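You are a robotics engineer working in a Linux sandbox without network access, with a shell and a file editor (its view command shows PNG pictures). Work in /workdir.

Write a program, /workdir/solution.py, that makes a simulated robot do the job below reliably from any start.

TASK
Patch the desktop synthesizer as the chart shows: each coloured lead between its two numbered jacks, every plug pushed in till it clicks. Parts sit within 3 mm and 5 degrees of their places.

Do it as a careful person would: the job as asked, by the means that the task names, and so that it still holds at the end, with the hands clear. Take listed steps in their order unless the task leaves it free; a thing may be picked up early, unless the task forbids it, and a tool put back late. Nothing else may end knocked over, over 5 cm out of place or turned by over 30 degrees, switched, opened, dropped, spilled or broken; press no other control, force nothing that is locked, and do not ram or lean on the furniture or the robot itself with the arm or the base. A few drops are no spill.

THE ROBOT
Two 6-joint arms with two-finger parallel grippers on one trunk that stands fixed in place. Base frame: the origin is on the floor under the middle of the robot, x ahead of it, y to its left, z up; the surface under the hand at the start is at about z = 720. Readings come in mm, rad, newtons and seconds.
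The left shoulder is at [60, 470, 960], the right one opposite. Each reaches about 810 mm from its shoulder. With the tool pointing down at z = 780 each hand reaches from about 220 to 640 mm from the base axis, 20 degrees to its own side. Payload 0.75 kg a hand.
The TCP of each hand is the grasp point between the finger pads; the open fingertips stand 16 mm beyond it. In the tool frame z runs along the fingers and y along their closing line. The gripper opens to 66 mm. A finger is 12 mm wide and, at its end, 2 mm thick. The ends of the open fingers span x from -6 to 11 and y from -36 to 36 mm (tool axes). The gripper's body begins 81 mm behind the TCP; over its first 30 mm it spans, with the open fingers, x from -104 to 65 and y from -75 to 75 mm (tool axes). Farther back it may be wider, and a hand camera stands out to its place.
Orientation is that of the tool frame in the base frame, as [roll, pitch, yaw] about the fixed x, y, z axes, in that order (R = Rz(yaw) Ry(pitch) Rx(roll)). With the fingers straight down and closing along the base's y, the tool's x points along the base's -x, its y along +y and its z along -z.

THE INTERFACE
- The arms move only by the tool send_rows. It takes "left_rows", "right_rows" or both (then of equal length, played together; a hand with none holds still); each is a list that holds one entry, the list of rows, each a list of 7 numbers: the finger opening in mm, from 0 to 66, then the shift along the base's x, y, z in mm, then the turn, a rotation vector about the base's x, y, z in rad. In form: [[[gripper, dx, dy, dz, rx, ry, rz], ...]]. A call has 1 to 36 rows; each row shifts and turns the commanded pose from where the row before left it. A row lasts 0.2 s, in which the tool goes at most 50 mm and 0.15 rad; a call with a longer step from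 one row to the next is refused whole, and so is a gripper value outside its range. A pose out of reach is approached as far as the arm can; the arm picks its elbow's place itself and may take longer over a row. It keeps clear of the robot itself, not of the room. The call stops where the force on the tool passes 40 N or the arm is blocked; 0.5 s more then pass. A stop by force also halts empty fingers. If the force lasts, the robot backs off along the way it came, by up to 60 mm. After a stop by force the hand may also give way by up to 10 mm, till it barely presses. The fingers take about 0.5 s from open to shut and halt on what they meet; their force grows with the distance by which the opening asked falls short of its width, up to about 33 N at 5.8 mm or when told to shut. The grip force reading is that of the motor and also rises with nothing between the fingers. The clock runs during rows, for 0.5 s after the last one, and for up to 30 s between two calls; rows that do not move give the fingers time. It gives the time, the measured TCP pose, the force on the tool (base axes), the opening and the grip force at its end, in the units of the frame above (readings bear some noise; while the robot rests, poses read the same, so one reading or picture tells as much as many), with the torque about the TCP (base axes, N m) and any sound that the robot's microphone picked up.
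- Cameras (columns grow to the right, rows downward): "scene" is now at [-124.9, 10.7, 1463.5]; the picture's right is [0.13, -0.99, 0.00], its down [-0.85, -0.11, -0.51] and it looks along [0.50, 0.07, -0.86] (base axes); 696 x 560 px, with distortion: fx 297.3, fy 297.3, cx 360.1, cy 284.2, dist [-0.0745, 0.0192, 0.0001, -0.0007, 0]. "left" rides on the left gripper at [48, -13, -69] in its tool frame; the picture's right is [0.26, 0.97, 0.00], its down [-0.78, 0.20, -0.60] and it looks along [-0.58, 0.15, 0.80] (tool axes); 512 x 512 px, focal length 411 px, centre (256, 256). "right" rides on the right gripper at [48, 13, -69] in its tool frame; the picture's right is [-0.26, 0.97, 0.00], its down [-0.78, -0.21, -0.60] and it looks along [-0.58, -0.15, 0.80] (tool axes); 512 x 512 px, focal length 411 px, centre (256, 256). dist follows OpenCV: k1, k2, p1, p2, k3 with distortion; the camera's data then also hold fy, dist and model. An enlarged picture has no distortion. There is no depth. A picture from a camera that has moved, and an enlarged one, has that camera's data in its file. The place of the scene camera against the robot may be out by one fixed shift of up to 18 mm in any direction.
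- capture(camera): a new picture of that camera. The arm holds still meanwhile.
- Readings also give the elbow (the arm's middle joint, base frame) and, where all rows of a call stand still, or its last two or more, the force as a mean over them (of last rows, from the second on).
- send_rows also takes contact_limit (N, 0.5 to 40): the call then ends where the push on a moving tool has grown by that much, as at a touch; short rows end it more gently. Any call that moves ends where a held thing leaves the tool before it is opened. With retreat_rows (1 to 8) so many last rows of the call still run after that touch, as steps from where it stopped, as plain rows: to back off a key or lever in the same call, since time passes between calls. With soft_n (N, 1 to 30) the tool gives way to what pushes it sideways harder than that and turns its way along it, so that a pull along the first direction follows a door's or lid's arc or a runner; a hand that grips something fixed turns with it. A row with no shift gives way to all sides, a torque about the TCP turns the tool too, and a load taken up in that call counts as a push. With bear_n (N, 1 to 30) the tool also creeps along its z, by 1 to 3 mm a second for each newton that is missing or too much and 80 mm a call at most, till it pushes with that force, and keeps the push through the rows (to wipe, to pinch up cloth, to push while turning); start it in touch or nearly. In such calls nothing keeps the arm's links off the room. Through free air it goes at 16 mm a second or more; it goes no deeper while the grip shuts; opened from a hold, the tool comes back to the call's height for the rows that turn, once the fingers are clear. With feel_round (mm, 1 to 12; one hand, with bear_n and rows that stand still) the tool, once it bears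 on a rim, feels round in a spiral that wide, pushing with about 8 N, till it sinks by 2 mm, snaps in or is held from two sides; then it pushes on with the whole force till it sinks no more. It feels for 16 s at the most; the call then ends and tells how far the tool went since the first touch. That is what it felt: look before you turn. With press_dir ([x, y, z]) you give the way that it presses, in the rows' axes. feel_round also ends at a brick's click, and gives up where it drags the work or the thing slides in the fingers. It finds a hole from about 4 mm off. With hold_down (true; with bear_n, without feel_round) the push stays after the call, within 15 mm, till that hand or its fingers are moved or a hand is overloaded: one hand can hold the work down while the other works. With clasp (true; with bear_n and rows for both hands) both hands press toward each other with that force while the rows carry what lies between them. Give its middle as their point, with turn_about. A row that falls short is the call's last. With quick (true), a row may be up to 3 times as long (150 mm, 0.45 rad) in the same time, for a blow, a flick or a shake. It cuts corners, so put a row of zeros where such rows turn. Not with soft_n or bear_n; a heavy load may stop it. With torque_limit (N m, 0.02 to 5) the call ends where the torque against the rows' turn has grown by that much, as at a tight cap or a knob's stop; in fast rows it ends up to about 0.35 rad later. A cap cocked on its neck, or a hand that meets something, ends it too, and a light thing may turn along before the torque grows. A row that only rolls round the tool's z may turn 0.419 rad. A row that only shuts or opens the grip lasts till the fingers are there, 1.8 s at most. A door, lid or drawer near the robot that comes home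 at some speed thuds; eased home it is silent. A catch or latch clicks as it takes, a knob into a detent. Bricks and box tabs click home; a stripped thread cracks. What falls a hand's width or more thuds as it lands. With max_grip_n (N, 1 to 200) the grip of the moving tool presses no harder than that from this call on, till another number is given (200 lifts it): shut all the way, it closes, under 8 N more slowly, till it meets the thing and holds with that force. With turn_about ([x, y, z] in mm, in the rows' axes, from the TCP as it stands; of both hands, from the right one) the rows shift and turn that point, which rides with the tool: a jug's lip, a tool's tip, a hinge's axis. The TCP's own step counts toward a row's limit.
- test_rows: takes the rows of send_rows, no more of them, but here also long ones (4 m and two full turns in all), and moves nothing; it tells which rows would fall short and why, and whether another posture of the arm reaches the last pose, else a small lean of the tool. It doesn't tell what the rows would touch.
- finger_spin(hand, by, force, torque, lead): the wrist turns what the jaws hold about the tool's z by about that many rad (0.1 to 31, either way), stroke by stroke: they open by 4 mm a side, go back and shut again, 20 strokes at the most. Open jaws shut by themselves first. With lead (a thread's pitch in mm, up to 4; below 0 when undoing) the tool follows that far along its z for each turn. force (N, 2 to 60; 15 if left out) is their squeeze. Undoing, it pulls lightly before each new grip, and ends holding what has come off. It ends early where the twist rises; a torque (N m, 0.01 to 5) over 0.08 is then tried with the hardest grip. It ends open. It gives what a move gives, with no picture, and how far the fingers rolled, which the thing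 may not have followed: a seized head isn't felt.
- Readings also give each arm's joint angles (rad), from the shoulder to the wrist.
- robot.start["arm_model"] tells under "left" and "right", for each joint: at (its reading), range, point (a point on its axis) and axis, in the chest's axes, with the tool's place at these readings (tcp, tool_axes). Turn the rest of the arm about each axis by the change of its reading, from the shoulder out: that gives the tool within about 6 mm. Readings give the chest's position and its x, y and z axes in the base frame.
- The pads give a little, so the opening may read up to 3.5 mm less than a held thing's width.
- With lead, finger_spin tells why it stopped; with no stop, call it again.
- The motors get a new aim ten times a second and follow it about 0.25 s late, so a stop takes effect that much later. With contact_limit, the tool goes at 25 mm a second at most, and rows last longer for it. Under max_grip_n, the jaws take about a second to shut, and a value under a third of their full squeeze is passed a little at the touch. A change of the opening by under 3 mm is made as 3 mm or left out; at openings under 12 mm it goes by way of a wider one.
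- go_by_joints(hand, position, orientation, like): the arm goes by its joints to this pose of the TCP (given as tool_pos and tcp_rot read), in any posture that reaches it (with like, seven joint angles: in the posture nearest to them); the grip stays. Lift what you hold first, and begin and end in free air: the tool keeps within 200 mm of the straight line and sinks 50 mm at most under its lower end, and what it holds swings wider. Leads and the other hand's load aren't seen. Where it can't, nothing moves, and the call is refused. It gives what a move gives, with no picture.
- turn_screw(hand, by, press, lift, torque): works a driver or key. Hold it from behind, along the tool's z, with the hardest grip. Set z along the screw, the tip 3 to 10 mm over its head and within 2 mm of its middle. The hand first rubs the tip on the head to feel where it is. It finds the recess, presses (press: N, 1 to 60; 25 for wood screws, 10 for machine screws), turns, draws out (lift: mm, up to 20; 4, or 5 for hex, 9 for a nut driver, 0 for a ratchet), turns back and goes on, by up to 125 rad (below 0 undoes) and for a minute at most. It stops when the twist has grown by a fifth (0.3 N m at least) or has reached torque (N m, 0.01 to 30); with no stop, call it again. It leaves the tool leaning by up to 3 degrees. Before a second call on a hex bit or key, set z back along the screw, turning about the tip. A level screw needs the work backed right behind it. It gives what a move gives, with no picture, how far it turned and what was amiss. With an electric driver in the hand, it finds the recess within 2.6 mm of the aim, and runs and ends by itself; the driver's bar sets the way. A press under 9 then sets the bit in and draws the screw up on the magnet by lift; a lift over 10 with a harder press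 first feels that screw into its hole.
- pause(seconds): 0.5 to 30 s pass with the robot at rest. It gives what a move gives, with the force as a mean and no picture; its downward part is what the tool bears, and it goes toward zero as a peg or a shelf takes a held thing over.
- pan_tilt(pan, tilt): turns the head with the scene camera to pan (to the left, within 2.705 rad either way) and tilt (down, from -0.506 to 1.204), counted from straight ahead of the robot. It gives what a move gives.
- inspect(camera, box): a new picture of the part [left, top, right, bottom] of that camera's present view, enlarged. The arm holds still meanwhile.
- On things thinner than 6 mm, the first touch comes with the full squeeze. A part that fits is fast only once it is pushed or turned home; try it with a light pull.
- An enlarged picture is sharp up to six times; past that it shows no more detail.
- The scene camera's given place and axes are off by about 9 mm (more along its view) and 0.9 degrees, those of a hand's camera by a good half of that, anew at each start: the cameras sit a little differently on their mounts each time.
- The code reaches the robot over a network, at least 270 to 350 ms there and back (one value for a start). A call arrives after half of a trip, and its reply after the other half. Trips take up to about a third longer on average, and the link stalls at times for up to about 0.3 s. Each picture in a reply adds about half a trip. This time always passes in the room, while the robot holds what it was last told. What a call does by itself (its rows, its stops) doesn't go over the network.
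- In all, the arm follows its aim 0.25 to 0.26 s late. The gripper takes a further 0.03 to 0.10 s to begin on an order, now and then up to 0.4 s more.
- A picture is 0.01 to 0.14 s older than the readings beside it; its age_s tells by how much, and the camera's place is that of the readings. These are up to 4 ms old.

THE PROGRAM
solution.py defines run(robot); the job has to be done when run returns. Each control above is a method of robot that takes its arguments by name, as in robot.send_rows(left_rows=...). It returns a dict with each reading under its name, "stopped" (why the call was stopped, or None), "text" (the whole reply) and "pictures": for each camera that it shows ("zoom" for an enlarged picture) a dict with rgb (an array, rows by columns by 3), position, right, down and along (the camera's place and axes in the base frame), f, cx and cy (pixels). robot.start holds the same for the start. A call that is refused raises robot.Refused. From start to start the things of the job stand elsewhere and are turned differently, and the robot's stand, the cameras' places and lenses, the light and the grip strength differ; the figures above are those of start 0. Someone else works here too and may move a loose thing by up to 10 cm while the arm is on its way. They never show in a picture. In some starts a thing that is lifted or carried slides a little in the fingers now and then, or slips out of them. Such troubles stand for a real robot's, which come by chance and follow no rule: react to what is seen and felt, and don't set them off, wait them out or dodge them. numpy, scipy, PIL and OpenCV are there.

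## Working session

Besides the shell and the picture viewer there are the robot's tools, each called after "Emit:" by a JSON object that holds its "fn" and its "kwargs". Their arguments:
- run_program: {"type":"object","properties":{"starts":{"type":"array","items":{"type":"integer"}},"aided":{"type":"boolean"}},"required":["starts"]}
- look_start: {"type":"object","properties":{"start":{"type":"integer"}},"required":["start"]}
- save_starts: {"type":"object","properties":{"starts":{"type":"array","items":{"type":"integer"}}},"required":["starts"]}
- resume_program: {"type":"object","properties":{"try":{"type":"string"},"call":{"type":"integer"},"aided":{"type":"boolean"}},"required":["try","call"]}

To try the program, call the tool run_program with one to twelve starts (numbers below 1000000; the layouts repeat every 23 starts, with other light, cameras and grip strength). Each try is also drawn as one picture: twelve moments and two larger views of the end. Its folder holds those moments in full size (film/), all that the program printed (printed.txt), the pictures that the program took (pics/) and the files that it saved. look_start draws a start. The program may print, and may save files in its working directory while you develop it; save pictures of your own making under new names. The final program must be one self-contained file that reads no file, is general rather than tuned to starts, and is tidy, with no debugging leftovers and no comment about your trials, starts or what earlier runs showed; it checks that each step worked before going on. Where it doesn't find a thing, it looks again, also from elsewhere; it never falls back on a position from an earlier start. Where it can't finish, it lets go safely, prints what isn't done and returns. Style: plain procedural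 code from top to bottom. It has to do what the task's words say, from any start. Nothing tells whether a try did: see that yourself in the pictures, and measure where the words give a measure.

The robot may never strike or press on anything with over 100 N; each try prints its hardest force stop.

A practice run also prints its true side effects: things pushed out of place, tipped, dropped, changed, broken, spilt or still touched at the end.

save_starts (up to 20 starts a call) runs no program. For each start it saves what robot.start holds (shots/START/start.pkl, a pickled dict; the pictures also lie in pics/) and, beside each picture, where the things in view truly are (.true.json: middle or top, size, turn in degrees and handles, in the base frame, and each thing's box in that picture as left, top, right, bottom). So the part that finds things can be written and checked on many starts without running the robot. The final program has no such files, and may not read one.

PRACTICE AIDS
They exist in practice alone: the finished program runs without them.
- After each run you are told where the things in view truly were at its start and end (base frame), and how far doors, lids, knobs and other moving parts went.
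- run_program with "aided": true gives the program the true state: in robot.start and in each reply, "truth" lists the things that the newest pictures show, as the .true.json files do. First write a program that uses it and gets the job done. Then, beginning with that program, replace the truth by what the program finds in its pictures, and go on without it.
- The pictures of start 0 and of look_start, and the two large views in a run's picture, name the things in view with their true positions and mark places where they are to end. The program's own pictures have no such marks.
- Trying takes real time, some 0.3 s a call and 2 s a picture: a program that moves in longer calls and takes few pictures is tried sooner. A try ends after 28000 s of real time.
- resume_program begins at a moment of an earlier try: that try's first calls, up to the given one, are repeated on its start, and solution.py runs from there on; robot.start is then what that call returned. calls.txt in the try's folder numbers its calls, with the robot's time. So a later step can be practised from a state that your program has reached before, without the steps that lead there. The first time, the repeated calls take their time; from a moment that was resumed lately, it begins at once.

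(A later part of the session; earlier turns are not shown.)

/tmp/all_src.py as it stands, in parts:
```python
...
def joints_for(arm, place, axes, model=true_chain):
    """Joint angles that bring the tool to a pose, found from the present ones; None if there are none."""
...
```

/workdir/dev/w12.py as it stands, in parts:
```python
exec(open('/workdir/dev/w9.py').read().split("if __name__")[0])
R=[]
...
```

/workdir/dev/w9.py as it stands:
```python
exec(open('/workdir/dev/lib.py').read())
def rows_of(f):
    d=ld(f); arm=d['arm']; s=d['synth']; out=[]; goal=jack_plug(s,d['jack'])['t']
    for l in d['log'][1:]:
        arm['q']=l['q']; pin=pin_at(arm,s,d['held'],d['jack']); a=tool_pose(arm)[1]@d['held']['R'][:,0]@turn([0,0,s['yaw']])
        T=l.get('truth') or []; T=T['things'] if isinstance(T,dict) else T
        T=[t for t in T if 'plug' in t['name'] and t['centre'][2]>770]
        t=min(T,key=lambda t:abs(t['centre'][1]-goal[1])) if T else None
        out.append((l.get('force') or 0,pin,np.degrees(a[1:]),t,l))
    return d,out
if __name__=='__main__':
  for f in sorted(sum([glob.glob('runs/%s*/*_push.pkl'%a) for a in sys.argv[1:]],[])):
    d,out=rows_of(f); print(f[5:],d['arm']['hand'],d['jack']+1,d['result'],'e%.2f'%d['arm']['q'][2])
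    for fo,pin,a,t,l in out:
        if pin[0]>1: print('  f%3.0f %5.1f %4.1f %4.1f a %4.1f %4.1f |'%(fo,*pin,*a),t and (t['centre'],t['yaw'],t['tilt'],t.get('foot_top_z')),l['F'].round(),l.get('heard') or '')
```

```bash
cd /workdir && cat > dev/w13.py <<'E'
exec(open('/workdir/dev/w9.py').read().split("if __name__")[0])
f5=lambda v,f='%5.1f':' '.join(f%x for x in v)
for a in sys.argv[1:]:
    r,n=a.split(':'); d,out=rows_of(glob.glob('runs/%s/%03d_push.pkl'%(r.replace('_','_start'),int(n)))[0]); arm=d['arm']; q0=d['log'][0]['q']
    print(a,arm['hand'],d['jack']+1,q0,d['tune'].get('V'),'held',d['held']['t'])
    for fo,pin,al,t,l in out:
        qa=joints_for(arm,*l['aim'],model=chain)
        print('f%2.0f'%fo,f5(pin,'%4.1f'),'p%4.1f'%al[1],'| q',f5((l['q']-q0)*1000,'%3.0f'),'| lead',f5((qa-l['q'])*1000,'%3.0f'),'| F',f5(l['F'],'%3.0f'),'|',t and '%d %d/%d'%(t['centre'][0],t['yaw']+90,t['tilt']-90),l['heard'] or '')
E
python3 dev/w13.py 033_214:91 033_216:115 033_216:57 033_216:69 033_227:73; grep -n -A12 "== blue 9" runs/033_start216/trace.txt | cut -c1-260 | head -40
```

```text
033_214:91 right 16 [ 0.33  0.26  2.33 -0.46  0.29  0.64] 1 held [ 1.72 -0.09 12.13]
f 0  0.3  0.2 -0.1 p-0.3 | q  -3   4  -6   1  -0  -1 | lead  -1   6 -15   0  14   8 | F -10  -2   3 | 400 0/0 
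f 0  2.4 -0.3 -0.0 p-0.3 | q  -1   9 -15 -14   9  23 | lead  -4   4 -12  10   5  -8 | F  -9  -4   4 | 403 0/0 
f 0  3.8 -0.0 -0.3 p-0.4 | q  -1  12 -21  -5  13  14 | lead  -5   4 -11   1   1  -2 | F -12  -4   2 | 404 0/-1 
f 1  5.9 -0.3  0.1 p-0.1 | q -18  12 -20  57  -8 -63 | lead  -5 -10  -5 -15  -6  22 | F   0   2  -3 | 406 0/-1 
f 2  8.4 -0.2  0.2 p-0.1 | q -44  13 -20 206 -35 -207 | lead -11 -11  -5  11 -10 -16 | F   0   2  -3 | 408 0/-1 
f 1  9.7 -0.2  0.2 p-0.2 | q -80  12 -16 475 -55 -498 | lead -11 -10  -8  -4 -10   8 | F  -2   1  -0 | 410 0/-1 
f 0 14.6 -1.0  2.0 p 0.8 | q -165  18  -4 1204 -52 -1267 | lead -11 -15 -20 -20  -9  41 | F  -7   3  -9 | 415 1/-3 
f 0 25.8 -3.8  5.8 p 4.6 | q -120  20  -3 903 -159 -934 | lead  13 -17 -21 -59  -6  68 | F  -3  -3  -8 | 426 0/-4 
f 0 25.7 -3.8  5.5 p 4.5 | q -120  21  -3 899 -158 -932 | lead  13 -17 -20 -53  -8  64 | F  -4  -2  -9 | 426 0/-4 
033_216:115 right 15 [ 0.48  0.59  1.66 -0.08  0.72  0.62] 1 held [-0.22 -0.04 13.06]
f 0  1.0  0.0 -0.6 p-0.6 | q  -3   4  -7   2   4  -4 | lead  -1  25 -45 -17  18  13 | F -10  -5   2 | 499 0/-1 
f 1  2.1 -0.5 -0.3 p-0.4 | q  -4   4  -8  -2   3   2 | lead  -3  26 -48 -18  16  10 | F  -7  -3   3 | 500 0/-1 
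f 2  3.1  0.6 -0.3 p-0.1 | q  -2   6 -10  -5  -2  -1 | lead  -9  23 -49 -20  15  13 | F  -9  -2   2 | 501 0/-1 
f 4  3.3  0.7 -0.4 p-0.2 | q  -3   6 -10  -1  -4  -7 | lead -19   9 -42 -14   8  15 | F  -2   1  -2 | 501 0/-1 
f 7  3.8  0.9 -0.5 p 0.2 | q  -3   5  -6  -4 -14   5 | lead -25   8 -50 -28  13  16 | F  -1   5  -4 | 502 0/-1 
f 9  6.0  0.9  0.5 p 0.8 | q  -2   6  -8 -17 -18  13 | lead -30   5 -49 -32  12  20 | F  -1   4  -4 | 503 0/-2 
f 9  8.7  1.0  0.2 p 0.9 | q -13   6  -8  11 -33 -17 | lead -35   5 -50 -16  13   8 | F  -2   5  -5 | 506 0/-2 
f 8  9.6  1.0  0.1 p 0.6 | q -21   6  -8  39 -39 -40 | lead -33   5 -49 -16  12   6 | F  -1   4  -2 | 507 0/-2 
f 8  9.8  1.0  0.1 p 0.4 | q -27   6  -8  58 -40 -64 | lead -35   6 -49 -14   7   8 | F  -6   2  -3 | 507 0/-2 
f11 10.7  1.0  0.2 p 0.4 | q -32   5  -6  74 -47 -77 | lead -41   4 -53 -23   8  13 | F  -3   5  -3 | 508 0/-2 
f11 11.3  1.1 -0.0 p-0.1 | q -44   5  -7 116 -50 -112 | lead -42   4 -52 -21   4   7 | F  -8   3  -2 | 509 0/-3 
f12 11.8  1.2 -0.4 p-0.6 | q -55   6  -8 158 -52 -156 | lead -48   2 -53 -16  -0   5 | F -10   3  -2 | 509 0/-3 
f14 11.7  1.3 -0.5 p-0.8 | q -58   6  -8 172 -52 -172 | lead -52   1 -55 -25  -6  15 | F -14   2  -2 | 509 0/-3 
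f16 11.8  1.2 -0.5 p-0.8 | q -58   6  -9 171 -51 -166 | lead -55  -1 -56 -39 -12  25 | F -19  -0  -6 | 509 0/-3 
f18 19.0 -0.7  1.5 p 0.9 | q -63   7  -9 153 -78 -157 | lead -54  -3 -58 -35  10  28 | F  -8   4 -11 | 516 1/-4 
f16 16.8 -0.8  1.2 p 0.3 | q -61   6 -10 152 -66 -151 | lead   2  12 -38 -12  36  22 | F   3   2  -9 | 514 1/-4 
033_216:57 right 6 [ 0.83  0.9   1.12 -0.1   0.65  1.02] 2 held [ 1.42 -0.   14.5 ]
f 0  0.4  0.8  0.6 p 0.4 | q  -3   3  -9   4   7  -3 | lead  -8  19 -54  11  30 -15 | F -13 -13   2 | 499 1/2 
f 1  1.6  0.6 -0.3 p-0.2 | q  -8  10 -23  23  19 -23 | lead -11  16 -50  -3  24  -2 | F -13 -13   2 | 500 1/1 
f 2  1.7  0.6 -0.4 p-0.2 | q  -7  11 -24  22  19 -20 | lead -22  16 -54  -7  23  -3 | F -11  -8   3 | 500 1/1 
f 5  2.4  0.4 -0.5 p 0.1 | q  -6  12 -24  11  18 -11 | lead -42  12 -53  -5  19  -9 | F -14  -9   0 | 501 1/1 
f 7  3.5  0.3 -0.5 p 0.2 | q  -8  14 -27  11  17 -14 | lead -56  10 -56  -7  21  -8 | F -11  -4   0 | 502 1/1 
f 9  4.4  0.1 -0.5 p 0.0 | q -12  13 -27  24  14 -25 | lead -65  -4 -48 -10  18  -2 | F  -6   4  -4 | 502 1/1 
f10  7.1 -0.7  1.1 p 1.0 | q  -9  13 -25 -10   6   6 | lead -73  -4 -50 -20  22  -2 | F  -3  10  -4 | 505 1/-2 
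f10  8.2 -0.4  1.1 p 0.6 | q -16  13 -26  18   1 -19 | lead -75  -4 -49   8  19 -22 | F  -3   7  -2 | 506 1/-3 
f 9  8.3  0.2 -0.2 p-1.8 | q -36  13 -29 121  -1 -103 | lead -72  -5 -46   2  11 -12 | F  -8   2  -2 | 506 0/-3 
f12  9.1  0.9 -1.6 p-4.6 | q -64  14 -26 258 -11 -205 | lead -90  -7 -50  -8  15  -4 | F  -7   5  -3 | 507 -1/-4 
f13  9.1  0.7 -1.5 p-4.2 | q -58  14 -26 230 -12 -172 | lead -90  -7 -51 -35  10   6 | F  -7   6  -2 | 507 -2/-4 
f15  9.3  1.0 -2.1 p-5.2 | q -69  14 -24 286 -14 -222 | lead -109  -9 -54 -11   8  -0 | F  -6   9  -2 | 507 -2/-4 
f17  9.0  1.1 -2.5 p-6.6 | q -82  13 -19 353 -16 -267 | lead -110  -9 -60 -10   9  -1 | F -12   5  -6 | 507 -2/-4 
f19  8.9  1.0 -2.5 p-6.7 | q -82  13 -18 355 -18 -265 | lead -106 -10 -63 -29   7  14 | F -10   5  -4 | 507 -3/-4 
f21  9.2  0.8 -2.3 p-6.0 | q -74  13 -19 312 -21 -222 | lead -105 -12 -63 -34   3   9 | F -18  -2  -5 | 507 -3/-4 
f23 10.0  1.3 -2.3 p-5.6 | q -74  13 -17 312 -29 -226 | lead -108 -13 -66 -21   8  -2 | F  -7   8  -2 | 507 -3/-4 
f24  9.6  1.6 -2.5 p-7.1 | q -88  13 -15 389 -25 -290 | lead -110 -14 -68 -13   5  -2 | F -17   1  -8 | 508 -4/-4 
f26  9.1  1.4 -2.2 p-7.8 | q -93  12 -14 413 -20 -308 | lead  -4   3 -55 -11  34  18 | F  -6  -4  -5 | 508 -4/-4 
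033_216:69 right 6 [ 0.87  0.98  0.97 -0.3   0.8   1.18] 4 held [-1.02  0.07 12.74]
f 0 11.5  0.7 -0.3 p-2.1 | q   5   2  -1 -20   2  19 | lead  -8  20 -57   1  21 -18 | F -13 -15   5 | 510 -1/1 
f 2 11.8  1.1 -0.9 p-1.1 | q  10   2  10 -51 -11  42 | lead -27  12 -46  -1   8 -24 | F  -0   6   7 | 510 0/2 
f 5 12.0  1.2 -0.8 p-0.4 | q  11  -4  27 -67 -31  50 | lead -43  12 -53  -2  13 -26 | F  -1   7   7 | 511 0/3 
f 7 11.9  1.1 -0.8 p-0.3 | q  11  -7  34 -70 -39  52 | lead -60  12 -57  -9  15 -27 | F  -9   2   5 | 511 1/3 
f10 12.1  1.1 -0.9 p-0.1 | q  11  -7  37 -73 -42  53 | lead -80   9 -58 -15  13 -26 | F -12   2   4 | 511 1/3 
f12 12.2  1.0 -1.0 p-0.1 | q  11  -7  36 -73 -41  52 | lead -94   6 -59 -20  11 -25 | F -12   5   5 | 511 1/3 
f14 12.2  1.0 -0.9 p 0.0 | q  11  -7  38 -77 -43  55 | lead -108   5 -62 -22  12 -27 | F -12   7   2 | 511 1/3 
f16 12.2  1.0 -0.9 p 0.0 | q  11  -7  38 -77 -43  55 | lead -108   3 -63 -23  10 -28 | F -15   4   1 | 511 1/3 
f18 12.3  1.1 -0.8 p 0.1 | q  11  -8  40 -79 -46  54 | lead -108   1 -66 -22  11 -29 | F -16   1   1 | 511 1/3 
f20 12.3  0.9 -0.7 p 0.1 | q  12  -8  38 -80 -42  55 | lead -108  -1 -68 -21   7 -31 | F -29 -16  -0 | 511 1/3 
f22 12.4  1.1 -0.8 p 0.1 | q  11  -8  39 -79 -45  54 | lead -108  -3 -72 -21   9 -32 | F -15   3   1 | 511 1/3 
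f24 12.7  1.4 -0.7 p 0.2 | q  12  -6  36 -82 -44  56 | lead -109  -6 -73 -18   8 -36 | F -17   2  -2 | 511 1/2 
f26 12.0  1.1  0.1 p-0.1 | q  11 -10  37 -71 -39  36 | lead  -9  13 -60   9  30 -12 | F  -8 -10  -0 | 511 1/2 
033_227:73 left 9 [0.84 0.95 1.07 0.08 0.54 0.86] 1 held [ 0.29  0.07 12.81]
f 0  1.0  0.3  0.2 p-0.2 | q  -6   6 -12   6   6 -12 | lead  -3   8 -32   1  17  -3 | F  -9   8   3 | 499 -2/0 
f 0  1.7 -0.7 -0.1 p-0.4 | q  -6  12 -24   8  13 -13 | lead  -6  11 -38  -2  17  -4 | F -16  16   4 | 500 -2/-1 
f 2  4.3 -0.2  0.4 p 0.2 | q  -8  14 -27  -2   9 -10 | lead -19   7 -35   0  16  -4 | F  -7   6   5 | 502 0/0 
f 1  5.1 -0.6  0.1 p 0.5 | q -12  14 -23  19  -1 -47 | lead -16  -5 -30  -5  24   5 | F  10 -15  -2 | 503 0/0 
f 3  5.4 -0.2  0.2 p 0.9 | q  -9  14 -22  -3  -3 -26 | lead -28  -6 -32 -21  19  19 | F  -1  -3  -1 | 503 2/1 
f 6  6.2  0.1  0.4 p 1.2 | q  -6  13 -19 -22 -10  -4 | lead -49  -7 -36 -12  21   9 | F   2 -10  -4 | 504 4/1 
f 8  6.4  0.2  0.5 p 0.9 | q -10  13 -19  -0 -10 -22 | lead -64  -8 -38  -9  17   8 | F -10   1  -4 | 504 2/1 
f11  8.2  0.8  1.0 p 1.1 | q -12  13 -19  -4 -14 -18 | lead -82 -10 -39 -15  17  10 | F -16   6  -3 | 506 -4/-1 
f11  8.2  1.0  1.3 p 0.9 | q -12  13 -21  -4  -9 -17 | lead -88 -10 -37  -6  13  -3 | F -19   7  -2 | 506 -7/-2 
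f13  8.4  1.0  1.3 p 0.8 | q -15  14 -23   7  -8 -28 | lead -102 -12 -37 -15  12   1 | F -14   0  -3 | 506 -8/-2 
f15  8.6  1.2  1.6 p 1.6 | q -10  14 -23 -26  -8 -10 | lead -100 -13 -38 -23  12   8 | F -13  -0  -5 | 506 -8/-2 
f17  8.7  1.0  1.9 p 0.2 | q -22  13 -25  44  -3 -67 | lead -103 -14 -37  -7   8   1 | F -11  -3  -4 | 507 -13/-3 
f19  9.9  1.6  3.0 p 3.1 | q   1  14 -26 -102  -7  54 | lead -98 -16 -37 -27   6   2 | F -12  -1  -4 | 507 -12/-3 
f19  9.9  0.8  2.2 p-0.1 | q -28  13 -23  76  -9 -94 | lead -103 -15 -39  -7   3   4 | F -16   1  -5 | 507 -14/-4 
f21 10.4  1.5  2.5 p 2.1 | q  -8  14 -23 -49 -14  20 | lead -98 -16 -41 -33  -1   6 | F -23  10  -4 | 508 -10/-2 
f22 10.5  0.8  1.7 p-0.6 | q -33  15 -23 104 -11 -115 | lead -103 -18 -41  -7  -3   3 | F -25   9  -4 | 508 -12/-3 
f24 11.4  1.2  2.2 p 1.4 | q -14  15 -24 -14 -20  -1 | lead -98 -20 -42 -28  -6  -3 | F -17   3  -5 | 509 -6/-2 
f24 11.7  0.6  2.1 p 0.1 | q -29  16 -24  74 -18 -87 | lead -103 -21 -42  -8  -1 -13 | F -14  -0  -5 | 509 -10/-3 
f26 11.5  0.1  1.9 p-0.1 | q -30  17 -26  86 -18 -95 | lead  -4  -7 -26   0  33  -1 | F   5  -6  -3 | 509 -9/-3 
121:== blue 9 in_jack False [-64.4 189.9 -24. ] y53 p0
122-  arm left (1, 0)
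123-  see 13 [-65.3 192.3 -26.5] y53 p1 n0 d0.0 s1.00 f0.58 f0.58 f0.44 f0.33 f0.21 #80
124-  see 5 [-66.  192.  -24.8] y53 p1 n0 d0.0 s1.00 f0.69 f0.73 #81
125-  held w10.8 [ 0.8 -0.  13.6] -> (array([ 0.9,  0.3, 13.1]), 20) s0.95 f0.74 f0.57 #82
126-  PUT DOWN [-71.2 100.  -24. ] y0 p0
127-survey True [536.5 -77.5 774.5] 0.50 t1427 call 438 #83
128- lead blue empty [9] ['[-64.7 107.6 -24. ] y24 p0 0.88'] {}
129:== blue 9 in_jack False [-64.7 107.6 -24. ] y24 p0
130-  arm right (1, 0)
131-  see 13 [-64.5 109.4 -24. ] y28 p0 n6 d0.6 s0.93 f0.41 f0.41 f0.26 f0.33 f0.27 #84
132-  see 5 [-67.  107.4 -22.6] y30 p-4 n3 d0.8 s0.93 f0.73 f0.43 #85
133-  held w12.2 [ 4.1 -0.  14.5] -> (array([-3.3,  0.6, 17.2]), 21) s0.80 f0.31 f0.82 #86
134-  held w10.8 [-3.3  0.6 17.2] -> (array([-4.8,  0. , 14.9]), 14) s0.90 f0.26 f0.78 #87
135-  look n2 d0.2 #88
136-  slide 1 home elbow 1.13 [-2.2  0.5 -0.5] w10.8 | 0.9 0.3 0.0 f0 F15 | 2.1 0.8 -1.0 f0 F5 | 2.2 0.8 -1.1 f1 F16 | 4.8 0.4 -0.4 f4 F4 | 5.2 0.1 -0.3 f3 F7 | 5.5 0.0 -0.1 f6 F9 | 8.5 0.1 0.7 f8 F10 | 8.5 0.1 1.4 f7 F10 | 9.4 0.2 1.6 f10 F10 | 10.0 0.4 1.2 f
137-  see 8 [-14.8 -14.1   3.2] y2 p-3 n1 d0.0 s0.88 f0.73 f0.73 #90
138-survey True [536.5 -77.5 774.5] 0.50 t1766 call 484 #91
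139- lead white empty [14, 16] ['[ -71.2 -209.2  -24. ] y0 p0 0.92', '[ -70.4 -272.4  -24. ] y-2 p0 0.89'] {}
140-== white 14 in_jack False [ -71.2 -209.2  -24. ] y0 p0
141-  arm right (1, 0)
```

```bash
cd /workdir && wc -l src/*.py dev/*.py && cat dev/mk.sh && cat src/_head.py src/a_geometry.py src/b_arm.py
```

```text
    46 src/_head.py
   109 src/a_geometry.py
   156 src/b_arm.py
   144 src/c_calib.py
   113 src/d_plug.py
   165 src/e_scene.py
   242 src/f_hands.py
   174 src/g_job.py
    30 dev/ba.py
    40 dev/ba2.py
    40 dev/ba3.py
    35 dev/base.py
     4 dev/boot.py
    21 dev/c1.py
     9 dev/dbg.py
    11 dev/e1.py
    18 dev/e2.py
    12 dev/e3.py
    25 dev/e4.py
    32 dev/e5.py
    34 dev/e6.py
     7 dev/ed.py
    10 dev/film.py
    50 dev/fing.py
    44 dev/fing2.py
    39 dev/fing3.py
    64 dev/geo.py
     9 dev/hard.py
    13 dev/k1.py
     7 dev/k10.py
    12 dev/k11.py
    14 dev/k2.py
    14 dev/k3.py
     8 dev/k4.py
     9 dev/k5.py
     8 dev/k6.py
    22 dev/k7.py
     6 dev/k8.py
     8 dev/k9.py
    48 dev/kin.py
    29 dev/kin2.py
    25 dev/lib.py
    17 dev/mont.py
    15 dev/p1.py
    57 dev/p2.py
    17 dev/p3.py
    17 dev/p4.py
    24 dev/q1.py
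    22 dev/r1.py
    19 dev/r2.py
     9 dev/s1.py
    15 dev/show.py
     2 dev/state.py
    15 dev/sum.py
    41 dev/t1.py
    23 dev/t2.py
    26 dev/t3.py
   124 dev/t4.py
    19 dev/t5.py
   130 dev/t6.py
    12 dev/t7.py
    22 dev/t8.py
    66 dev/trace.py
    71 dev/tune.py
    14 dev/v1.py
    10 dev/v2.py
    14 dev/w1.py
     4 dev/w10.py
     9 dev/w11.py
    15 dev/w12.py
     8 dev/w13.py
    12 dev/w2.py
     9 dev/w3.py
     8 dev/w4.py
    12 dev/w5.py
    24 dev/w6.py
     7 dev/w7.py
    38 dev/w8.py
    15 dev/w9.py
  2868 total
#!/bin/bash
cd /workdir; (cat src/_head.py; for f in src/[a-z]_*.py; do cat $f; echo; echo; done; for f in "$@"; do cat dev/$f.py; done) > solution.py; python3 -m py_compile solution.py; rm -rf __pycache__
import cv2
import numpy as np
from scipy.optimize import least_squares
from scipy.spatial.transform import Rotation

# The synthesizer, in its own frame: 16 jack rings on the front and a number disc on top above each.
TABLE_LEVEL, JACK_HEIGHT = 720.0, 30.0
JACKS = np.array([[0.0, (7.5 - k) * 28.0, 0.0] for k in range(16)])
MARKS = np.vstack([JACKS, JACKS + [12.1, 0, 24.7]])
MARK_SIZES = np.repeat([12.0, 21.4], 16)
CASE = np.array([[0.0, -247, -30], [107, 247, 36]])
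BOARD = np.array([[-230.0, -450, -30], [30, 450, 30]])

# A plug, along its own x from the middle of its body: (station, radius) of boot, body, pin and cable end.
PLUG_PROFILE = [[(-23, 2.8), (-13, 4.5)], [(-13.1, 4.9), (-12.8, 5.7), (-12, 6), (13.1, 6)],
                [(13, 1.77), (25.1, 1.77), (26.8, 0.45)], [(-35, 2.6), (-23, 2.1)]]
PLUG_RADIUS, PLUG_SHOULDER, PLUG_TIP = 6.0, 13.1, 26.8
LYING = PLUG_RADIUS - JACK_HEIGHT

# Where a plug shows its colour and where not: station, sideways, share of an end face's bulge, weight.
PLUG_PATTERN = np.array([[station, aside * side, bulge, weight] for side in (1, -1) for station, aside, bulge, weight in [
    (-11.5, 4.4, -0.4, 0.07), (-6, 4, 0, 0.07), (0, 4, 0, 0.07), (6, 4, 0, 0.07), (11.5, 3.5, 0.7, 0.07),
    (-18, 1.5, 0, 0.05), (-22, 0.7, 0, 0.05), (-27, 0.3, 0, 0.05),
    (-9, 8, 0, -0.07), (0, 8, 0, -0.07), (9, 8, 0, -0.07), (-16, 6, -0.5, -0.08), (-26, 5, 0, -0.06),
    (14.5, 3.5, 0.85, -0.12), (18, 3.5, 1, -0.1)]])
HUES = {"red": (-25, 14), "orange": (14, 37), "yellow": (37, 75), "green": (85, 175), "blue": (195, 245),
        "purple": (245, 315), "white": None}

# The hand, in the tool frame: the outline of one fingertip at zero opening, and the corners of what is behind it.
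FINGER_OUTLINE = np.array([[11.0, 12.5, -8], [6.1, 1.45, 16.5], [6.35, -0.2, 16], [-3.45, -0.25, 16], [-12.45, 2.3, -8]])
HAND_CORNERS = np.array([[x, y * side, z] for side in (1, -1) for x, y, z in
                         [(6, 12, 16), (-4, 12, 16), (11, 23, -8), (-13, 14, -8), (65, 30, -60), (20, 70, -81)]])
PITCH = np.radians(20)

# Ways to take a plug: the hand's pitch and roll (degrees), how far behind the body's middle and how deep below it (mm).
BOARD_GRIPS = [(20, 0, 1, 5.2), (12, 0, 2.7, 5.2), (20, -10, 1, 5.2), (28, -10, 1, 5.2), (20, 10, 1, 5.2), (3, 0, 4.6, 5.2)]
JACK_GRIPS = [(26, -10, 3, 8), (20, 0, 3, 7), (26, 0, 3, 7.5), (20, -10, 3, 7.5), (20, 10, 3, 7.5)]
UP = np.array([0.0, 0, 1])

# Likely sizes of an arm's errors: joint offsets, sag, base shift, tool shift, tool turn.
ERROR_SIZES = np.r_[0.02, 0.02, 0.02, 0.05, 0.04, 0.07, [0.01] * 4, [15.0] * 3, [2.0] * 3, [0.007] * 3]
# How stiff each joint is (N m a radian), and how far its aim must lead to overcome its friction (rad).
JOINT_STIFFNESS = np.array([68.0, 200, 350, 55, 85, 30])
JOINT_FRICTION = np.array([0.003, 0.013, 0.009, 0.003, 0.006, 0.004])


# ---------------------------------------------------------------- geometry and pictures

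def turn(vector):
    return cv2.Rodrigues(np.asarray(vector, float))[0]


def turn_to(new, old):
    return Rotation.from_matrix(new @ old.T).as_rotvec()


def unit(v):
    return v / np.maximum(np.linalg.norm(v, axis=-1, keepdims=True), 1e-9)


def nearest_rotation(matrix):
    u, _, v = np.linalg.svd(matrix)
    return u @ v


def heading(yaw):
    return np.array([np.cos(yaw), np.sin(yaw), 0.0])


def camera_of(picture):
    """A camera is a dict: place t, axes R, focal length f, centre c and its picture."""
    axes = np.column_stack([picture["right"], picture["down"], picture["along"]])
    return {"t": np.array(picture["position"], float), "R": nearest_rotation(axes), "f": picture["f"],
            "c": np.array([picture["cx"], picture["cy"]]) - 0.5, "rgb": np.ascontiguousarray(picture["rgb"])}


def nudged(cam, change):
    return dict(cam, t=cam["t"] + change[:3], R=turn(change[3:6]) @ cam["R"])


def depth_of(cam, points):
    return (points - cam["t"]) @ cam["R"][:, 2]


def project(cam, points):
    local = (points - cam["t"]) @ cam["R"]
    return local[..., :2] / np.maximum(local[..., 2:], 1.0) * cam["f"] + cam["c"]


def rays_of(cam, pixels):
    flat = (np.asarray(pixels, float) - cam["c"]) / cam["f"]
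    return np.concatenate([flat, np.ones_like(flat[..., :1])], -1) @ cam["R"].T


def on_level(cam, pixels, z):
    rays = rays_of(cam, pixels)
    return cam["t"] + rays * (z - cam["t"][2]) / np.minimum(rays[..., 2:], -1e-3)


def in_picture(cam, pixels, margin=3):
    size = np.array(cam["rgb"].shape[1::-1])
    return ((pixels >= margin) & (pixels < size - margin)).all(-1)


def sample(image, pixels):
    """Values of an image at sub-pixel places; the last axis of the result holds the channels."""
    flat = pixels.reshape(-1, 2).astype(np.float32)
    grid = np.zeros((len(flat) // 1024 + 1, 1024, 2), np.float32)
    grid.reshape(-1, 2)[:len(flat)] = flat
    values = cv2.remap(image, grid, None, cv2.INTER_LINEAR, borderMode=cv2.BORDER_REPLICATE)
    values = values.reshape(grid.size // 2, -1)
    return values[:len(flat)].reshape(*pixels.shape[:-1], values.shape[1])


def smooth(cam, sigma=0.8):
    return cv2.GaussianBlur(cam["rgb"].astype(np.float32), (0, 0), sigma)


def find_edges(image, pixels, normals, reach, falling=False):
    """Offset along each normal to the best edge near the pixel, and that edge's strength."""
    steps = np.arange(-reach - 1, reach + 1.01, 0.5)
    values = sample(image, pixels[:, None] + steps[:, None] * normals[:, None])
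    slope, steps = values[:, 2:] - values[:, :-2], steps[1:-1]
    strength = np.maximum(-slope[..., 0], 0) if falling else np.linalg.norm(slope, axis=2)
    best = np.argmax((strength * np.exp(-0.5 * (steps / reach) ** 2))[:, 1:-1], 1) + 1
    before, peak, after = (strength[np.arange(len(best)), best + k] for k in (-1, 0, 1))
    shift = np.clip(0.5 * (before - after) / np.minimum(before - 2 * peak + after, -1e-6), -1, 1)
    return steps[best] + 0.5 * shift, np.where(peak >= np.maximum(before, after), peak, 0)


def find_ovals(rgb):
    """Bright ovals with something dark inside (jack rings, number discs): column, row, long diameter."""
    grey = cv2.GaussianBlur(rgb.min(2), (0, 0), 0.7)
    found = []
    for level in (25, 35, 50, 70, 95, 125, 160, 195, 225):
        contours, tree = cv2.findContours((grey > level).astype(np.uint8), cv2.RETR_CCOMP, cv2.CHAIN_APPROX_NONE)
        for contour, links in zip(contours, tree[0] if contours else []):
            if links[3] >= 0 or links[2] < 0 or not 16 < len(contour) < 1500:
                continue
            centre, size, angle = cv2.fitEllipse(contour)
            if not min(size) > 4:
                continue
            local = (contour[:, 0] - centre) @ turn([0, 0, np.radians(angle)])[:2, :2] / size * 2
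            error = np.sqrt(np.mean((np.linalg.norm(local, axis=1) - 1) ** 2) * size[0] * size[1]) / 2
            if error < 0.42 + 0.004 * max(size):
                found.append([*centre, max(size) + 1, error])
    found = np.array(sorted(found, key=lambda oval: oval[3])).reshape(-1, 4)
    ovals = []
    while len(found):
        same = np.linalg.norm(found[:, :2] - found[0, :2], axis=1) < found[0, 2] / 4
        ovals.append(np.median(found[same, :3], 0))
        found = found[~same]
    return np.array(ovals).reshape(-1, 3)


# ---------------------------------------------------------------- the arms

def make_arm(robot, hand):
    start, joints = robot.start, [0, 1, 3, 4, 5, 6]
    model = start["arm_model"][hand]
    chest = np.array(start["chest position"], float)
    arm = {"robot": robot, "hand": hand, "side": 1 if hand == "left" else -1,
           "at": np.array(model["at"])[joints], "range": np.array(model["range"])[joints],
           "points": np.array(model["point"])[joints] + chest, "axes": unit(np.array(model["axis"])[joints]),
           "tcp": np.array(model["tcp"]) + chest, "tool": nearest_rotation(np.array(model["tool_axes"]).T),
           "errors": np.zeros(len(ERROR_SIZES)), "views": [], "slack": np.zeros(6), "opening": 66.0,
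           "drift": np.zeros(6), "clicks": 0}
    take_readings(arm, start)
    cam = camera_of(start["pictures"][hand])
    place, axes = arm["read"]
    arm["mount"] = {"t": axes.T @ (cam["t"] - place), "R": axes.T @ cam["R"]}
    arm["lens"] = {"f": cam["f"], "c": cam["c"]}
    return arm


def chain(arm, q):
    """Place and axes of the tool at joint angles q, and the Jacobian there."""
    axes, shift, pivots, spins = np.eye(3), np.zeros(3), [], []
    for point, axis, angle in zip(arm["points"], arm["axes"], q - arm["at"]):
        pivots.append(axes @ point + shift)
        spins.append(axes @ axis)
        axes = axes @ turn(axis * angle)
        shift = pivots[-1] - axes @ point
    place, spins = axes @ arm["tcp"] + shift, np.array(spins)
    return place, axes @ arm["tool"], np.vstack([np.cross(spins, place - np.array(pivots)).T, spins.T])


def true_chain(arm, q, errors=None):
    """The same with the arm's errors: joint offsets, sag under gravity, a shifted base and a shifted tool."""
    errors = arm["errors"] if errors is None else errors
    bend = errors[:6].copy()
    bend[1:5] += errors[6:10] * chain(arm, q)[2][2, 1:5] / [500, 400, 200, 200]
    place, axes, jacobian = chain(arm, q + bend)
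    return place + errors[10:13] + axes @ errors[13:16], axes @ turn(errors[16:19]), jacobian


def joints_for(arm, place, axes, model=true_chain):
    """Joint angles that bring the tool to a pose, found from the present ones; None if there are none."""
    q = arm["q"].copy()
    for _ in range(60):
        now, now_axes, jacobian = model(arm, q)
        weights = np.array([1, 1, 1, 200, 200, 200])
        miss, jacobian = np.r_[place - now, turn_to(axes, now_axes)] * weights, jacobian * weights[:, None]
        if np.abs(miss).max() < 0.02:
            return q
        step = np.linalg.solve(jacobian.T @ jacobian + 9 * np.eye(6), jacobian.T @ miss)
        q = np.clip(q + step / max(1, np.abs(step).max() / 0.3), *arm["range"].T)
    return None


def take_readings(arm, reply):
    hand = arm["hand"]
    arm["read"] = (np.array(reply[hand + "_tool_pos"], float),
                   Rotation.from_euler("xyz", reply[hand + "_tcp_rot"]).as_matrix())
    arm["q"] = np.array(reply[hand + "_joint angles"])[[0, 1, 3, 4, 5, 6]]
    exact = joints_for(arm, *arm["read"], model=chain)
    if exact is not None and np.abs(exact - arm["q"]).max() < 0.02:
        arm["q"] = exact
    arm["width"] = reply[hand + "_gripper_width"]
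    arm["force"] = np.array(reply[hand + "_wrist_force"], float)


def tool_pose(arm):
    return true_chain(arm, arm["q"])[:2]


def commanded_pose(arm):
    return arm["read"][0] + arm["slack"][:3], turn(arm["slack"][3:]) @ arm["read"][1]


def send(arm, steps, opening=None, **options):
    """Play steps (shift and turn); 'slack' keeps track of how far the command lies ahead of the reading."""
    if opening is not None:
        arm["opening"] = opening
    (place, axes), before = arm["read"], arm["q"]
    rows = [[float(arm["opening"]), *map(float, step)] for step in steps]
    reply = arm["robot"].send_rows(**{arm["hand"] + "_rows": [rows]}, **options)
    take_readings(arm, reply)
    arm["drift"] = np.clip(arm["drift"] + (arm["q"] - before) / 0.001, -1, 1)
    arm["clicks"] += any(word in str(reply.get("heard")) for word in ("snap", "click"))
    aim = turn(arm["slack"][3:]) @ axes
    for step in steps:
        aim = turn(step[3:]) @ aim
    ahead = arm["slack"][:3] + np.sum(steps, 0)[:3] + place - arm["read"][0]
    arm["slack"] = np.r_[ahead, turn_to(aim, arm["read"][1])]
    if reply["stopped"] or "bear_n" in options:
        arm["slack"] = np.zeros(6)
    return reply


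def steps_of(change, speed):
    """A move split into rows that ease in and out; speed is in mm a row."""
    count = int(np.ceil(max(np.linalg.norm(change[:3]) / speed, np.linalg.norm(change[3:]) / 0.09, 1))) + 1
    share = np.sin(np.linspace(0, np.pi, count + 2)[1:-1]) ** 0.5
    return list(share[:, None] / share.sum() * change)


def move(arm, poses, opening=None, speed=25, **options):
    """Take the tool through true poses; returns whether it ran without a stop."""
    steps, (place, axes) = [], commanded_pose(arm)
    for pose in poses:
        q = joints_for(arm, *pose)
        if q is None:
            return False
        goal, goal_axes, _ = chain(arm, q)
        steps += steps_of(np.r_[goal - place, turn_to(goal_axes, axes)], speed)
        place, axes = goal, goal_axes
    return not any(send(arm, steps[k:k + 36], opening, **options)["stopped"] for k in range(0, len(steps), 36))


def bend_joints(arm, change):
    """Shift the aim of each joint by a small angle; returns whether that ran without a stop."""
    place, axes = commanded_pose(arm)
    q = joints_for(arm, place, axes, model=chain)
    if q is None:
        return False
    goal, goal_axes, _ = chain(arm, q + change)
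    return not send(arm, steps_of(np.r_[goal - place, turn_to(goal_axes, axes)], 25))["stopped"]


def set_opening(arm, opening):
    send(arm, [np.zeros(6)] * 3, opening)


def hand_camera(arm, box=None):
    """A new picture of the hand's camera, with its pose in the tool frame."""
    if box is None:
        reply = arm["robot"].capture(camera=arm["hand"])
    else:
        reply = arm["robot"].inspect(camera=arm["hand"], box=[int(v) for v in box])
    picture = reply["pictures"][arm["hand"] if box is None else "zoom"]
    cam = dict(camera_of(picture), **arm["mount"])
    tip, base = FINGER_OUTLINE[[1, 3, 2]], np.vstack([FINGER_OUTLINE[[0, 4]], [11, 3.5, -8]])
    finger = np.vstack([tip, tip + 2.4 * (base - tip)]) + [0, arm["width"] / 2, 0]
    return dict(cam, fingers=[project(cam, finger), project(cam, finger * [1, -1, 1])])


def in_room(cam, place, axes):
    return dict(cam, t=place + axes @ cam["t"], R=axes @ cam["R"])


def tool_axes(yaw, pitch=PITCH, roll=0.0):
    """The tool pointing down, leaning forward by pitch and rolled about its heading."""
    return turn([0, 0, yaw]) @ turn([roll, 0, 0]) @ turn([0, -pitch, 0]) @ np.diag([-1.0, 1, -1])


def park(arm):
    """Take the hand up and out to its side, clear of the work and of the head's view."""
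    place, axes = tool_pose(arm)
    rest = np.array([300.0, 430 * arm["side"], 1030]), tool_axes(0, 0)
    return move(arm, [(place + [-10, 0, 60], axes), rest] if place[2] < 880 else [rest], speed=40)
```

```bash
cd /workdir && cat src/f_hands.py
```

```text
# ---------------------------------------------------------------- where the hand can work

def in_synth(synth, points):
    return (points - synth["place"]) @ turn([0, 0, synth["yaw"]])


def jack_plug(synth, jack):
    """The pose of a plug that is home in a jack."""
    return plug_at(synth_point(synth, JACKS[jack] - [PLUG_SHOULDER, 0, 0]), synth["yaw"])


def gap_of(synth, plug):
    """How far a plug in a jack is short of home."""
    return -in_synth(synth, plug["t"])[0] - PLUG_SHOULDER


def elbow_at(arm, synth, place, axes):
    """The elbow's bend at a pose; 0 if elbow or wrist have no room to spare or the hand meets the synthesizer."""
    corners = in_synth(synth, place + HAND_CORNERS @ axes.T)
    if ((corners > CASE[0] - 1) & (corners < CASE[1] + 1)).all(1).any():
        return 0
    q = joints_for(arm, place, axes)
    return q[2] if q is not None and q[2] > 0.62 and abs(q[4]) > 0.2 and (np.abs(q[[3, 5]]) < 2.9).all() else 0


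def grips_for(arm, synth, plug, ways=BOARD_GRIPS, facing=1):
    """The tool poses in which the arm can take a plug, facing the way of its pin or against it."""
    found = []
    for pitch, roll, behind, deep in ways:
        axes = tool_axes(yaw_of(plug) + np.pi * (facing < 0), np.radians(pitch), np.radians(roll * arm["side"]))
        drop = max(-(axes @ corner)[2] for corner in [(6.35, 7, 16), (6.35, -7, 16)]) - deep
        place = plug["t"] - behind * plug["R"][:, 0] - axes @ [2.0, 0, (drop + 2 * axes[2, 0]) / -axes[2, 2]]
        if elbow_at(arm, synth, place, axes):
            found.append((place, axes))
    return found


def in_hand(plug, place, axes):
    return {"t": axes.T @ (plug["t"] - place), "R": axes.T @ plug["R"]}


def tool_for(held, goal, roll=0.0):
    """The tool pose that brings a held plug to a level pose, rolled about the plug's axis."""
    along = held["R"][:, 0]
    up = unit(along * along[2] - UP)
    axes = goal["R"] @ turn([roll, 0, 0]) @ np.array([along, np.cross(up, along), up])
    return goal["t"] - axes @ held["t"], axes


def plugging_poses(arm, synth, held, jack, filled):
    """The (strain, tool pose) in which the arm can push the held plug home, the easiest first."""
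    side, found = arm["side"], []
    for roll in [0, -9, 9, -17] + ([] if jack - side in filled else [-27]):
        place, axes = tool_for(held, jack_plug(synth, jack), np.radians(roll * side))
        elbow = elbow_at(arm, synth, place, axes)
        if elbow and joints_for(arm, place + 22 * heading(synth["yaw"]), axes) is not None:
            found.append((abs(roll) / 100 + 1.5 * max(0.95 - elbow, 0), (place, axes)))
    return sorted(found, key=lambda entry: entry[0])


# ---------------------------------------------------------------- handling a plug

def glide(arm, pose, offsets):
    """Approach a pose through offsets in short steps, making up for the arm's lag; returns whether it got there."""
    for k, offset in enumerate(offsets[1:]):
        place, axes = tool_pose(arm)
        lag = np.r_[pose[0] + offsets[k] - place, turn_to(pose[1], axes) * (k == 0)] * (0.9 if k < 2 else 0.55)
        lag = np.clip(lag, -np.repeat([12, 0.1], 3), np.repeat([12, 0.1], 3))
        if send(arm, [(np.r_[offset - offsets[k], 0, 0, 0] + lag) / 2] * 2)["stopped"]:
            return False
    return np.linalg.norm(pose[0] + offsets[-1] - tool_pose(arm)[0]) < 5


def raised(pose, by):
    return pose[0] + by * UP, pose[1]


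def drawn_back(pose, by):
    return pose[0] - by * pose[1][:, 2], pose[1]


def let_go(arm):
    set_opening(arm, 21)
    move(arm, [drawn_back(tool_pose(arm), 35)], speed=12)


def see_plug(arm, synth, colour, plug, reach):
    """Measure a plug with the hand's camera, within reach mm of where it is expected; None if it isn't there."""
    cam = hand_camera(arm)
    sight_synth(arm, synth, cam)
    cam = in_room(cam, *tool_pose(arm))
    image = likeness(cam, colour, depth_of(cam, plug["t"]))
    found, score = search_plug(cam, image, plug, grid_of([1, 0, 0], [0, 1, 0], reach, reach / 14),
                               turns_about(UP, -2 * reach, 2 * reach, reach / 4))
    fitted, share = best_fit(cam, [found, plug] if reach < 10 else [found], np.array([3, 3, 1.5, 0.06, 0.06, 0.1]), (1.5, 0.8, 0.5))
    return fitted if share > 0.45 and score > 0.3 else found if score > 0.55 else None


def see_held(arm, colour, held):
    """Measure how the plug sits in the shut fingers; None if they hold anything else."""
    if not 8.5 < arm["width"] < 12.3:
        return None
    middle = project(dict(arm["mount"], **arm["lens"]), held["t"] - 3 * held["R"][:, 0])
    cam = hand_camera(arm, np.clip(np.r_[middle - 105, middle + 105], 0, 511))
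    along = held["R"][:, 0]
    found, score = search_plug(cam, likeness(cam, colour, depth_of(cam, held["t"])), held,
                               grid_of(along, 0.55 * np.cross(along, [0, 1, 0]), 9, 0.75), turns_about([0, 1, 0], -24, 24, 4))
    fitted, share = best_fit(cam, [held, found], np.array([1, 0.5, 1, 0.01, 0.04, 0.01]), (1.5, 0.8, 0.4, 0.25))
    return fitted if share > 0.4 else None


def take_plug(arm, synth, colour, plug, ways, facing, choice):
    """Close the fingers on a plug; returns its pose in the hand, or None with the hand open and clear."""
    def grip_of(plug):
        grips = grips_for(arm, synth, plug, ways, facing)
        return grips[choice % len(grips)] if grips else None

    grip = grip_of(plug)
    for height, opening, reach in ((62, 44, 13), (20, 24, 5)):
        view = grip and drawn_back(grip, height)
        if not (view and move(arm, [raised(view, 70), view] if height > 50 else [view], opening, speed=height * 0.55)):
            return None
        plug = see_plug(arm, synth, colour, plug, reach)
        if plug is None:
            return None
        grip = grip_of(plug) or grip
    if glide(arm, grip, np.outer([20, 13, 7.5, 4, 1.5, 0], -grip[1][:, 2])):
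        held = in_hand(plug, *tool_pose(arm))
        set_opening(arm, 0)
        along = held["R"][:, 0]
        held = see_held(arm, colour, {"t": held["t"] * [1, 0, 1], "R": turn(np.cross(along, unit(along * [1, 0, 1]))) @ held["R"]})
        if held is not None:
            return held
    let_go(arm)
    return None


def carry(arm, synth, pose):
    """Lift the plug over the leads and take it to a pose, by a way that keeps off the synthesizer."""
    lifted = raised(tool_pose(arm), 50)
    way = [lifted]
    behind = in_synth(synth, lifted[0])[0] + 45
    if behind > 0:
        way.append((lifted[0] - behind * heading(synth["yaw"]), lifted[1]))
    return move(arm, way + [pose], speed=15)


def put_down(arm, synth, held, spot):
    """Lay the held plug on the board and let go."""
    pose = raised(tool_for(held, spot), 1)
    if move(arm, [raised(pose, 60), raised(pose, 16)], speed=15):
        glide(arm, pose, np.outer([16, 9, 4, 1.5, 0], UP))
    let_go(arm)


def pin_at(arm, synth, held, jack):
    """Where the held plug's tip is against the mouth of a jack: depth, left, up."""
    place, axes = tool_pose(arm)
    return in_synth(synth, place + axes @ (held["t"] + PLUG_TIP * held["R"][:, 0])) - JACKS[jack]


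def pin_jacobian(arm, synth, held):
    """How the held plug's tip shifts and turns, in the synthesizer's axes, with each joint."""
    _, axes, jacobian = true_chain(arm, arm["q"])
    tip, frame = axes @ (held["t"] + PLUG_TIP * held["R"][:, 0]), turn([0, 0, -synth["yaw"]])
    return np.vstack([frame @ (jacobian[:3] + np.cross(jacobian[3:].T, tip).T), frame @ jacobian[3:]])


def joint_steps(jacobian, twist, moving):
    """The turns of the moving joints that come nearest to a twist of the tip; a roll about the pin matters little."""
    weights = np.array([1, 1, 0.5, 0.5, 40, 40])
    return np.linalg.lstsq(weights[:, None] * jacobian * moving, weights * twist, rcond=1e-6)[0]


def push_pin(arm, synth, held, jack, aim):
    """Slide the pin into its jack and push till it clicks; returns 'home', 'missed' or 'stuck'.

    Where the pin stalls, each joint's aim leads by just the bend that more force along the jack gives it, so that
    the plug is pushed straight. The friction of a stretched arm would use up the force that the robot allows, so
    there shoulder and elbow stand still once the pin is in, and the other joints push. The robot takes a long lead
    for a blocked arm, so the last of the force is given in the way that doesn't bend the soft first joint.
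    """
    pin, clicks, moving = pin_at(arm, synth, held, jack), arm["clicks"], np.ones(6)
    depth, stride, force, inside, lead = pin[0], 0.0, 0.0, False, np.zeros(6)
    for _ in range(32):
        short, depth = stride - (pin[0] - depth), pin[0]
        jacobian, change, way = pin_jacobian(arm, synth, held), np.zeros(6), np.array([1.0, 0, 0])
        if not inside and depth > 2.8:
            aim, inside = pin, True
            moving[1:3] = arm["q"][2] > 1.65
            change = JOINT_FRICTION * (np.sign(joint_steps(jacobian, np.eye(6)[0], moving).round(6)) - arm["drift"])
        more = max(np.clip(3 * short / max(stride, 1), -2, 3), -force) if depth > -0.8 else 0.0
        force, stride = force + more, 2.2 if depth < 7 else 1.0
        if force > (29 if inside else 12 if depth > 1 else 7) or depth > 17.5:
            break
        if np.linalg.norm(arm["slack"][:3]) > 72:
            way -= unit(jacobian[:3, 0]) * unit(jacobian[:3, 0])[0]
        bend = way @ jacobian[:3] * more / 1000 / JOINT_STIFFNESS
        along = tool_pose(arm)[1] @ held["R"][:, 0] @ turn([0, 0, synth["yaw"]])
        twist = np.r_[stride - short * (depth > -0.8), 0.5 * (aim - pin)[1:] * [not inside, moving[1] or not inside],
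                      np.clip(0.5 * np.cross(along, [1, 0, 0]), -0.03, 0.03)]
        lead += bend
        if not bend_joints(arm, change + bend + joint_steps(jacobian, twist, moving)):
            lead[:] = 0
            break
        pin = pin_at(arm, synth, held, jack)
        if arm["clicks"] > clicks:
            break
    bend_joints(arm, -lead)
    return "home" if arm["clicks"] > clicks and pin[0] > 8 else "stuck" if inside else "missed"


def plug_in(arm, job, colour, held, jack):
    """Take the held plug to its jack and push it home; returns 'home', 'stuck', 'lost' or 'held'."""
    side = arm["side"]
    for attempt, (inward, upward) in enumerate([(0.2, 0.4), (0.2, 0.4), (0.2, 1.5), (1.3, 0.4), (-0.9, 0.4), (0.2, -0.7)]):
        synth = job["synth"]
        ahead, poses = heading(synth["yaw"]), plugging_poses(arm, synth, held, jack, job["home"])
        if not poses:
            return "held"
        choice = attempt // 3 % len(poses)
        pose = poses[choice][1]
        look = raised((pose[0] - 4 * ahead, pose[1]), 68)
        if attempt == 0:
            carry(arm, synth, look)
        else:
            move(arm, [(pose[0] - 38 * ahead + 12 * UP, pose[1]), look], speed=15)
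        held = see_held(arm, colour, held)
        if held is None:
            return "lost"
        if sight_synth(arm, synth, hand_camera(arm)) < 2 and survey(job) and job["synth"] is not synth:
            continue
        poses = plugging_poses(arm, synth, held, jack, job["home"]) or poses
        aim = np.array([0, -inward * side, upward])
        pose = poses[min(choice, len(poses) - 1)][1]
        way = [(24, 12), (18, 8), (13, 4.5), (9, 2.2), (6, 0.8), (3.5, 0.2), (1, 0)]
        offsets = [turn([0, 0, synth["yaw"]]) @ (aim + [PLUG_SHOULDER - PLUG_TIP - back, 0, up]) for back, up in way]
        if move(arm, [(pose[0] + offsets[0], pose[1])], speed=15) and glide(arm, pose, offsets):
            outcome = push_pin(arm, synth, held, jack, aim)
            if outcome != "missed":
                return outcome
    return "held"
```

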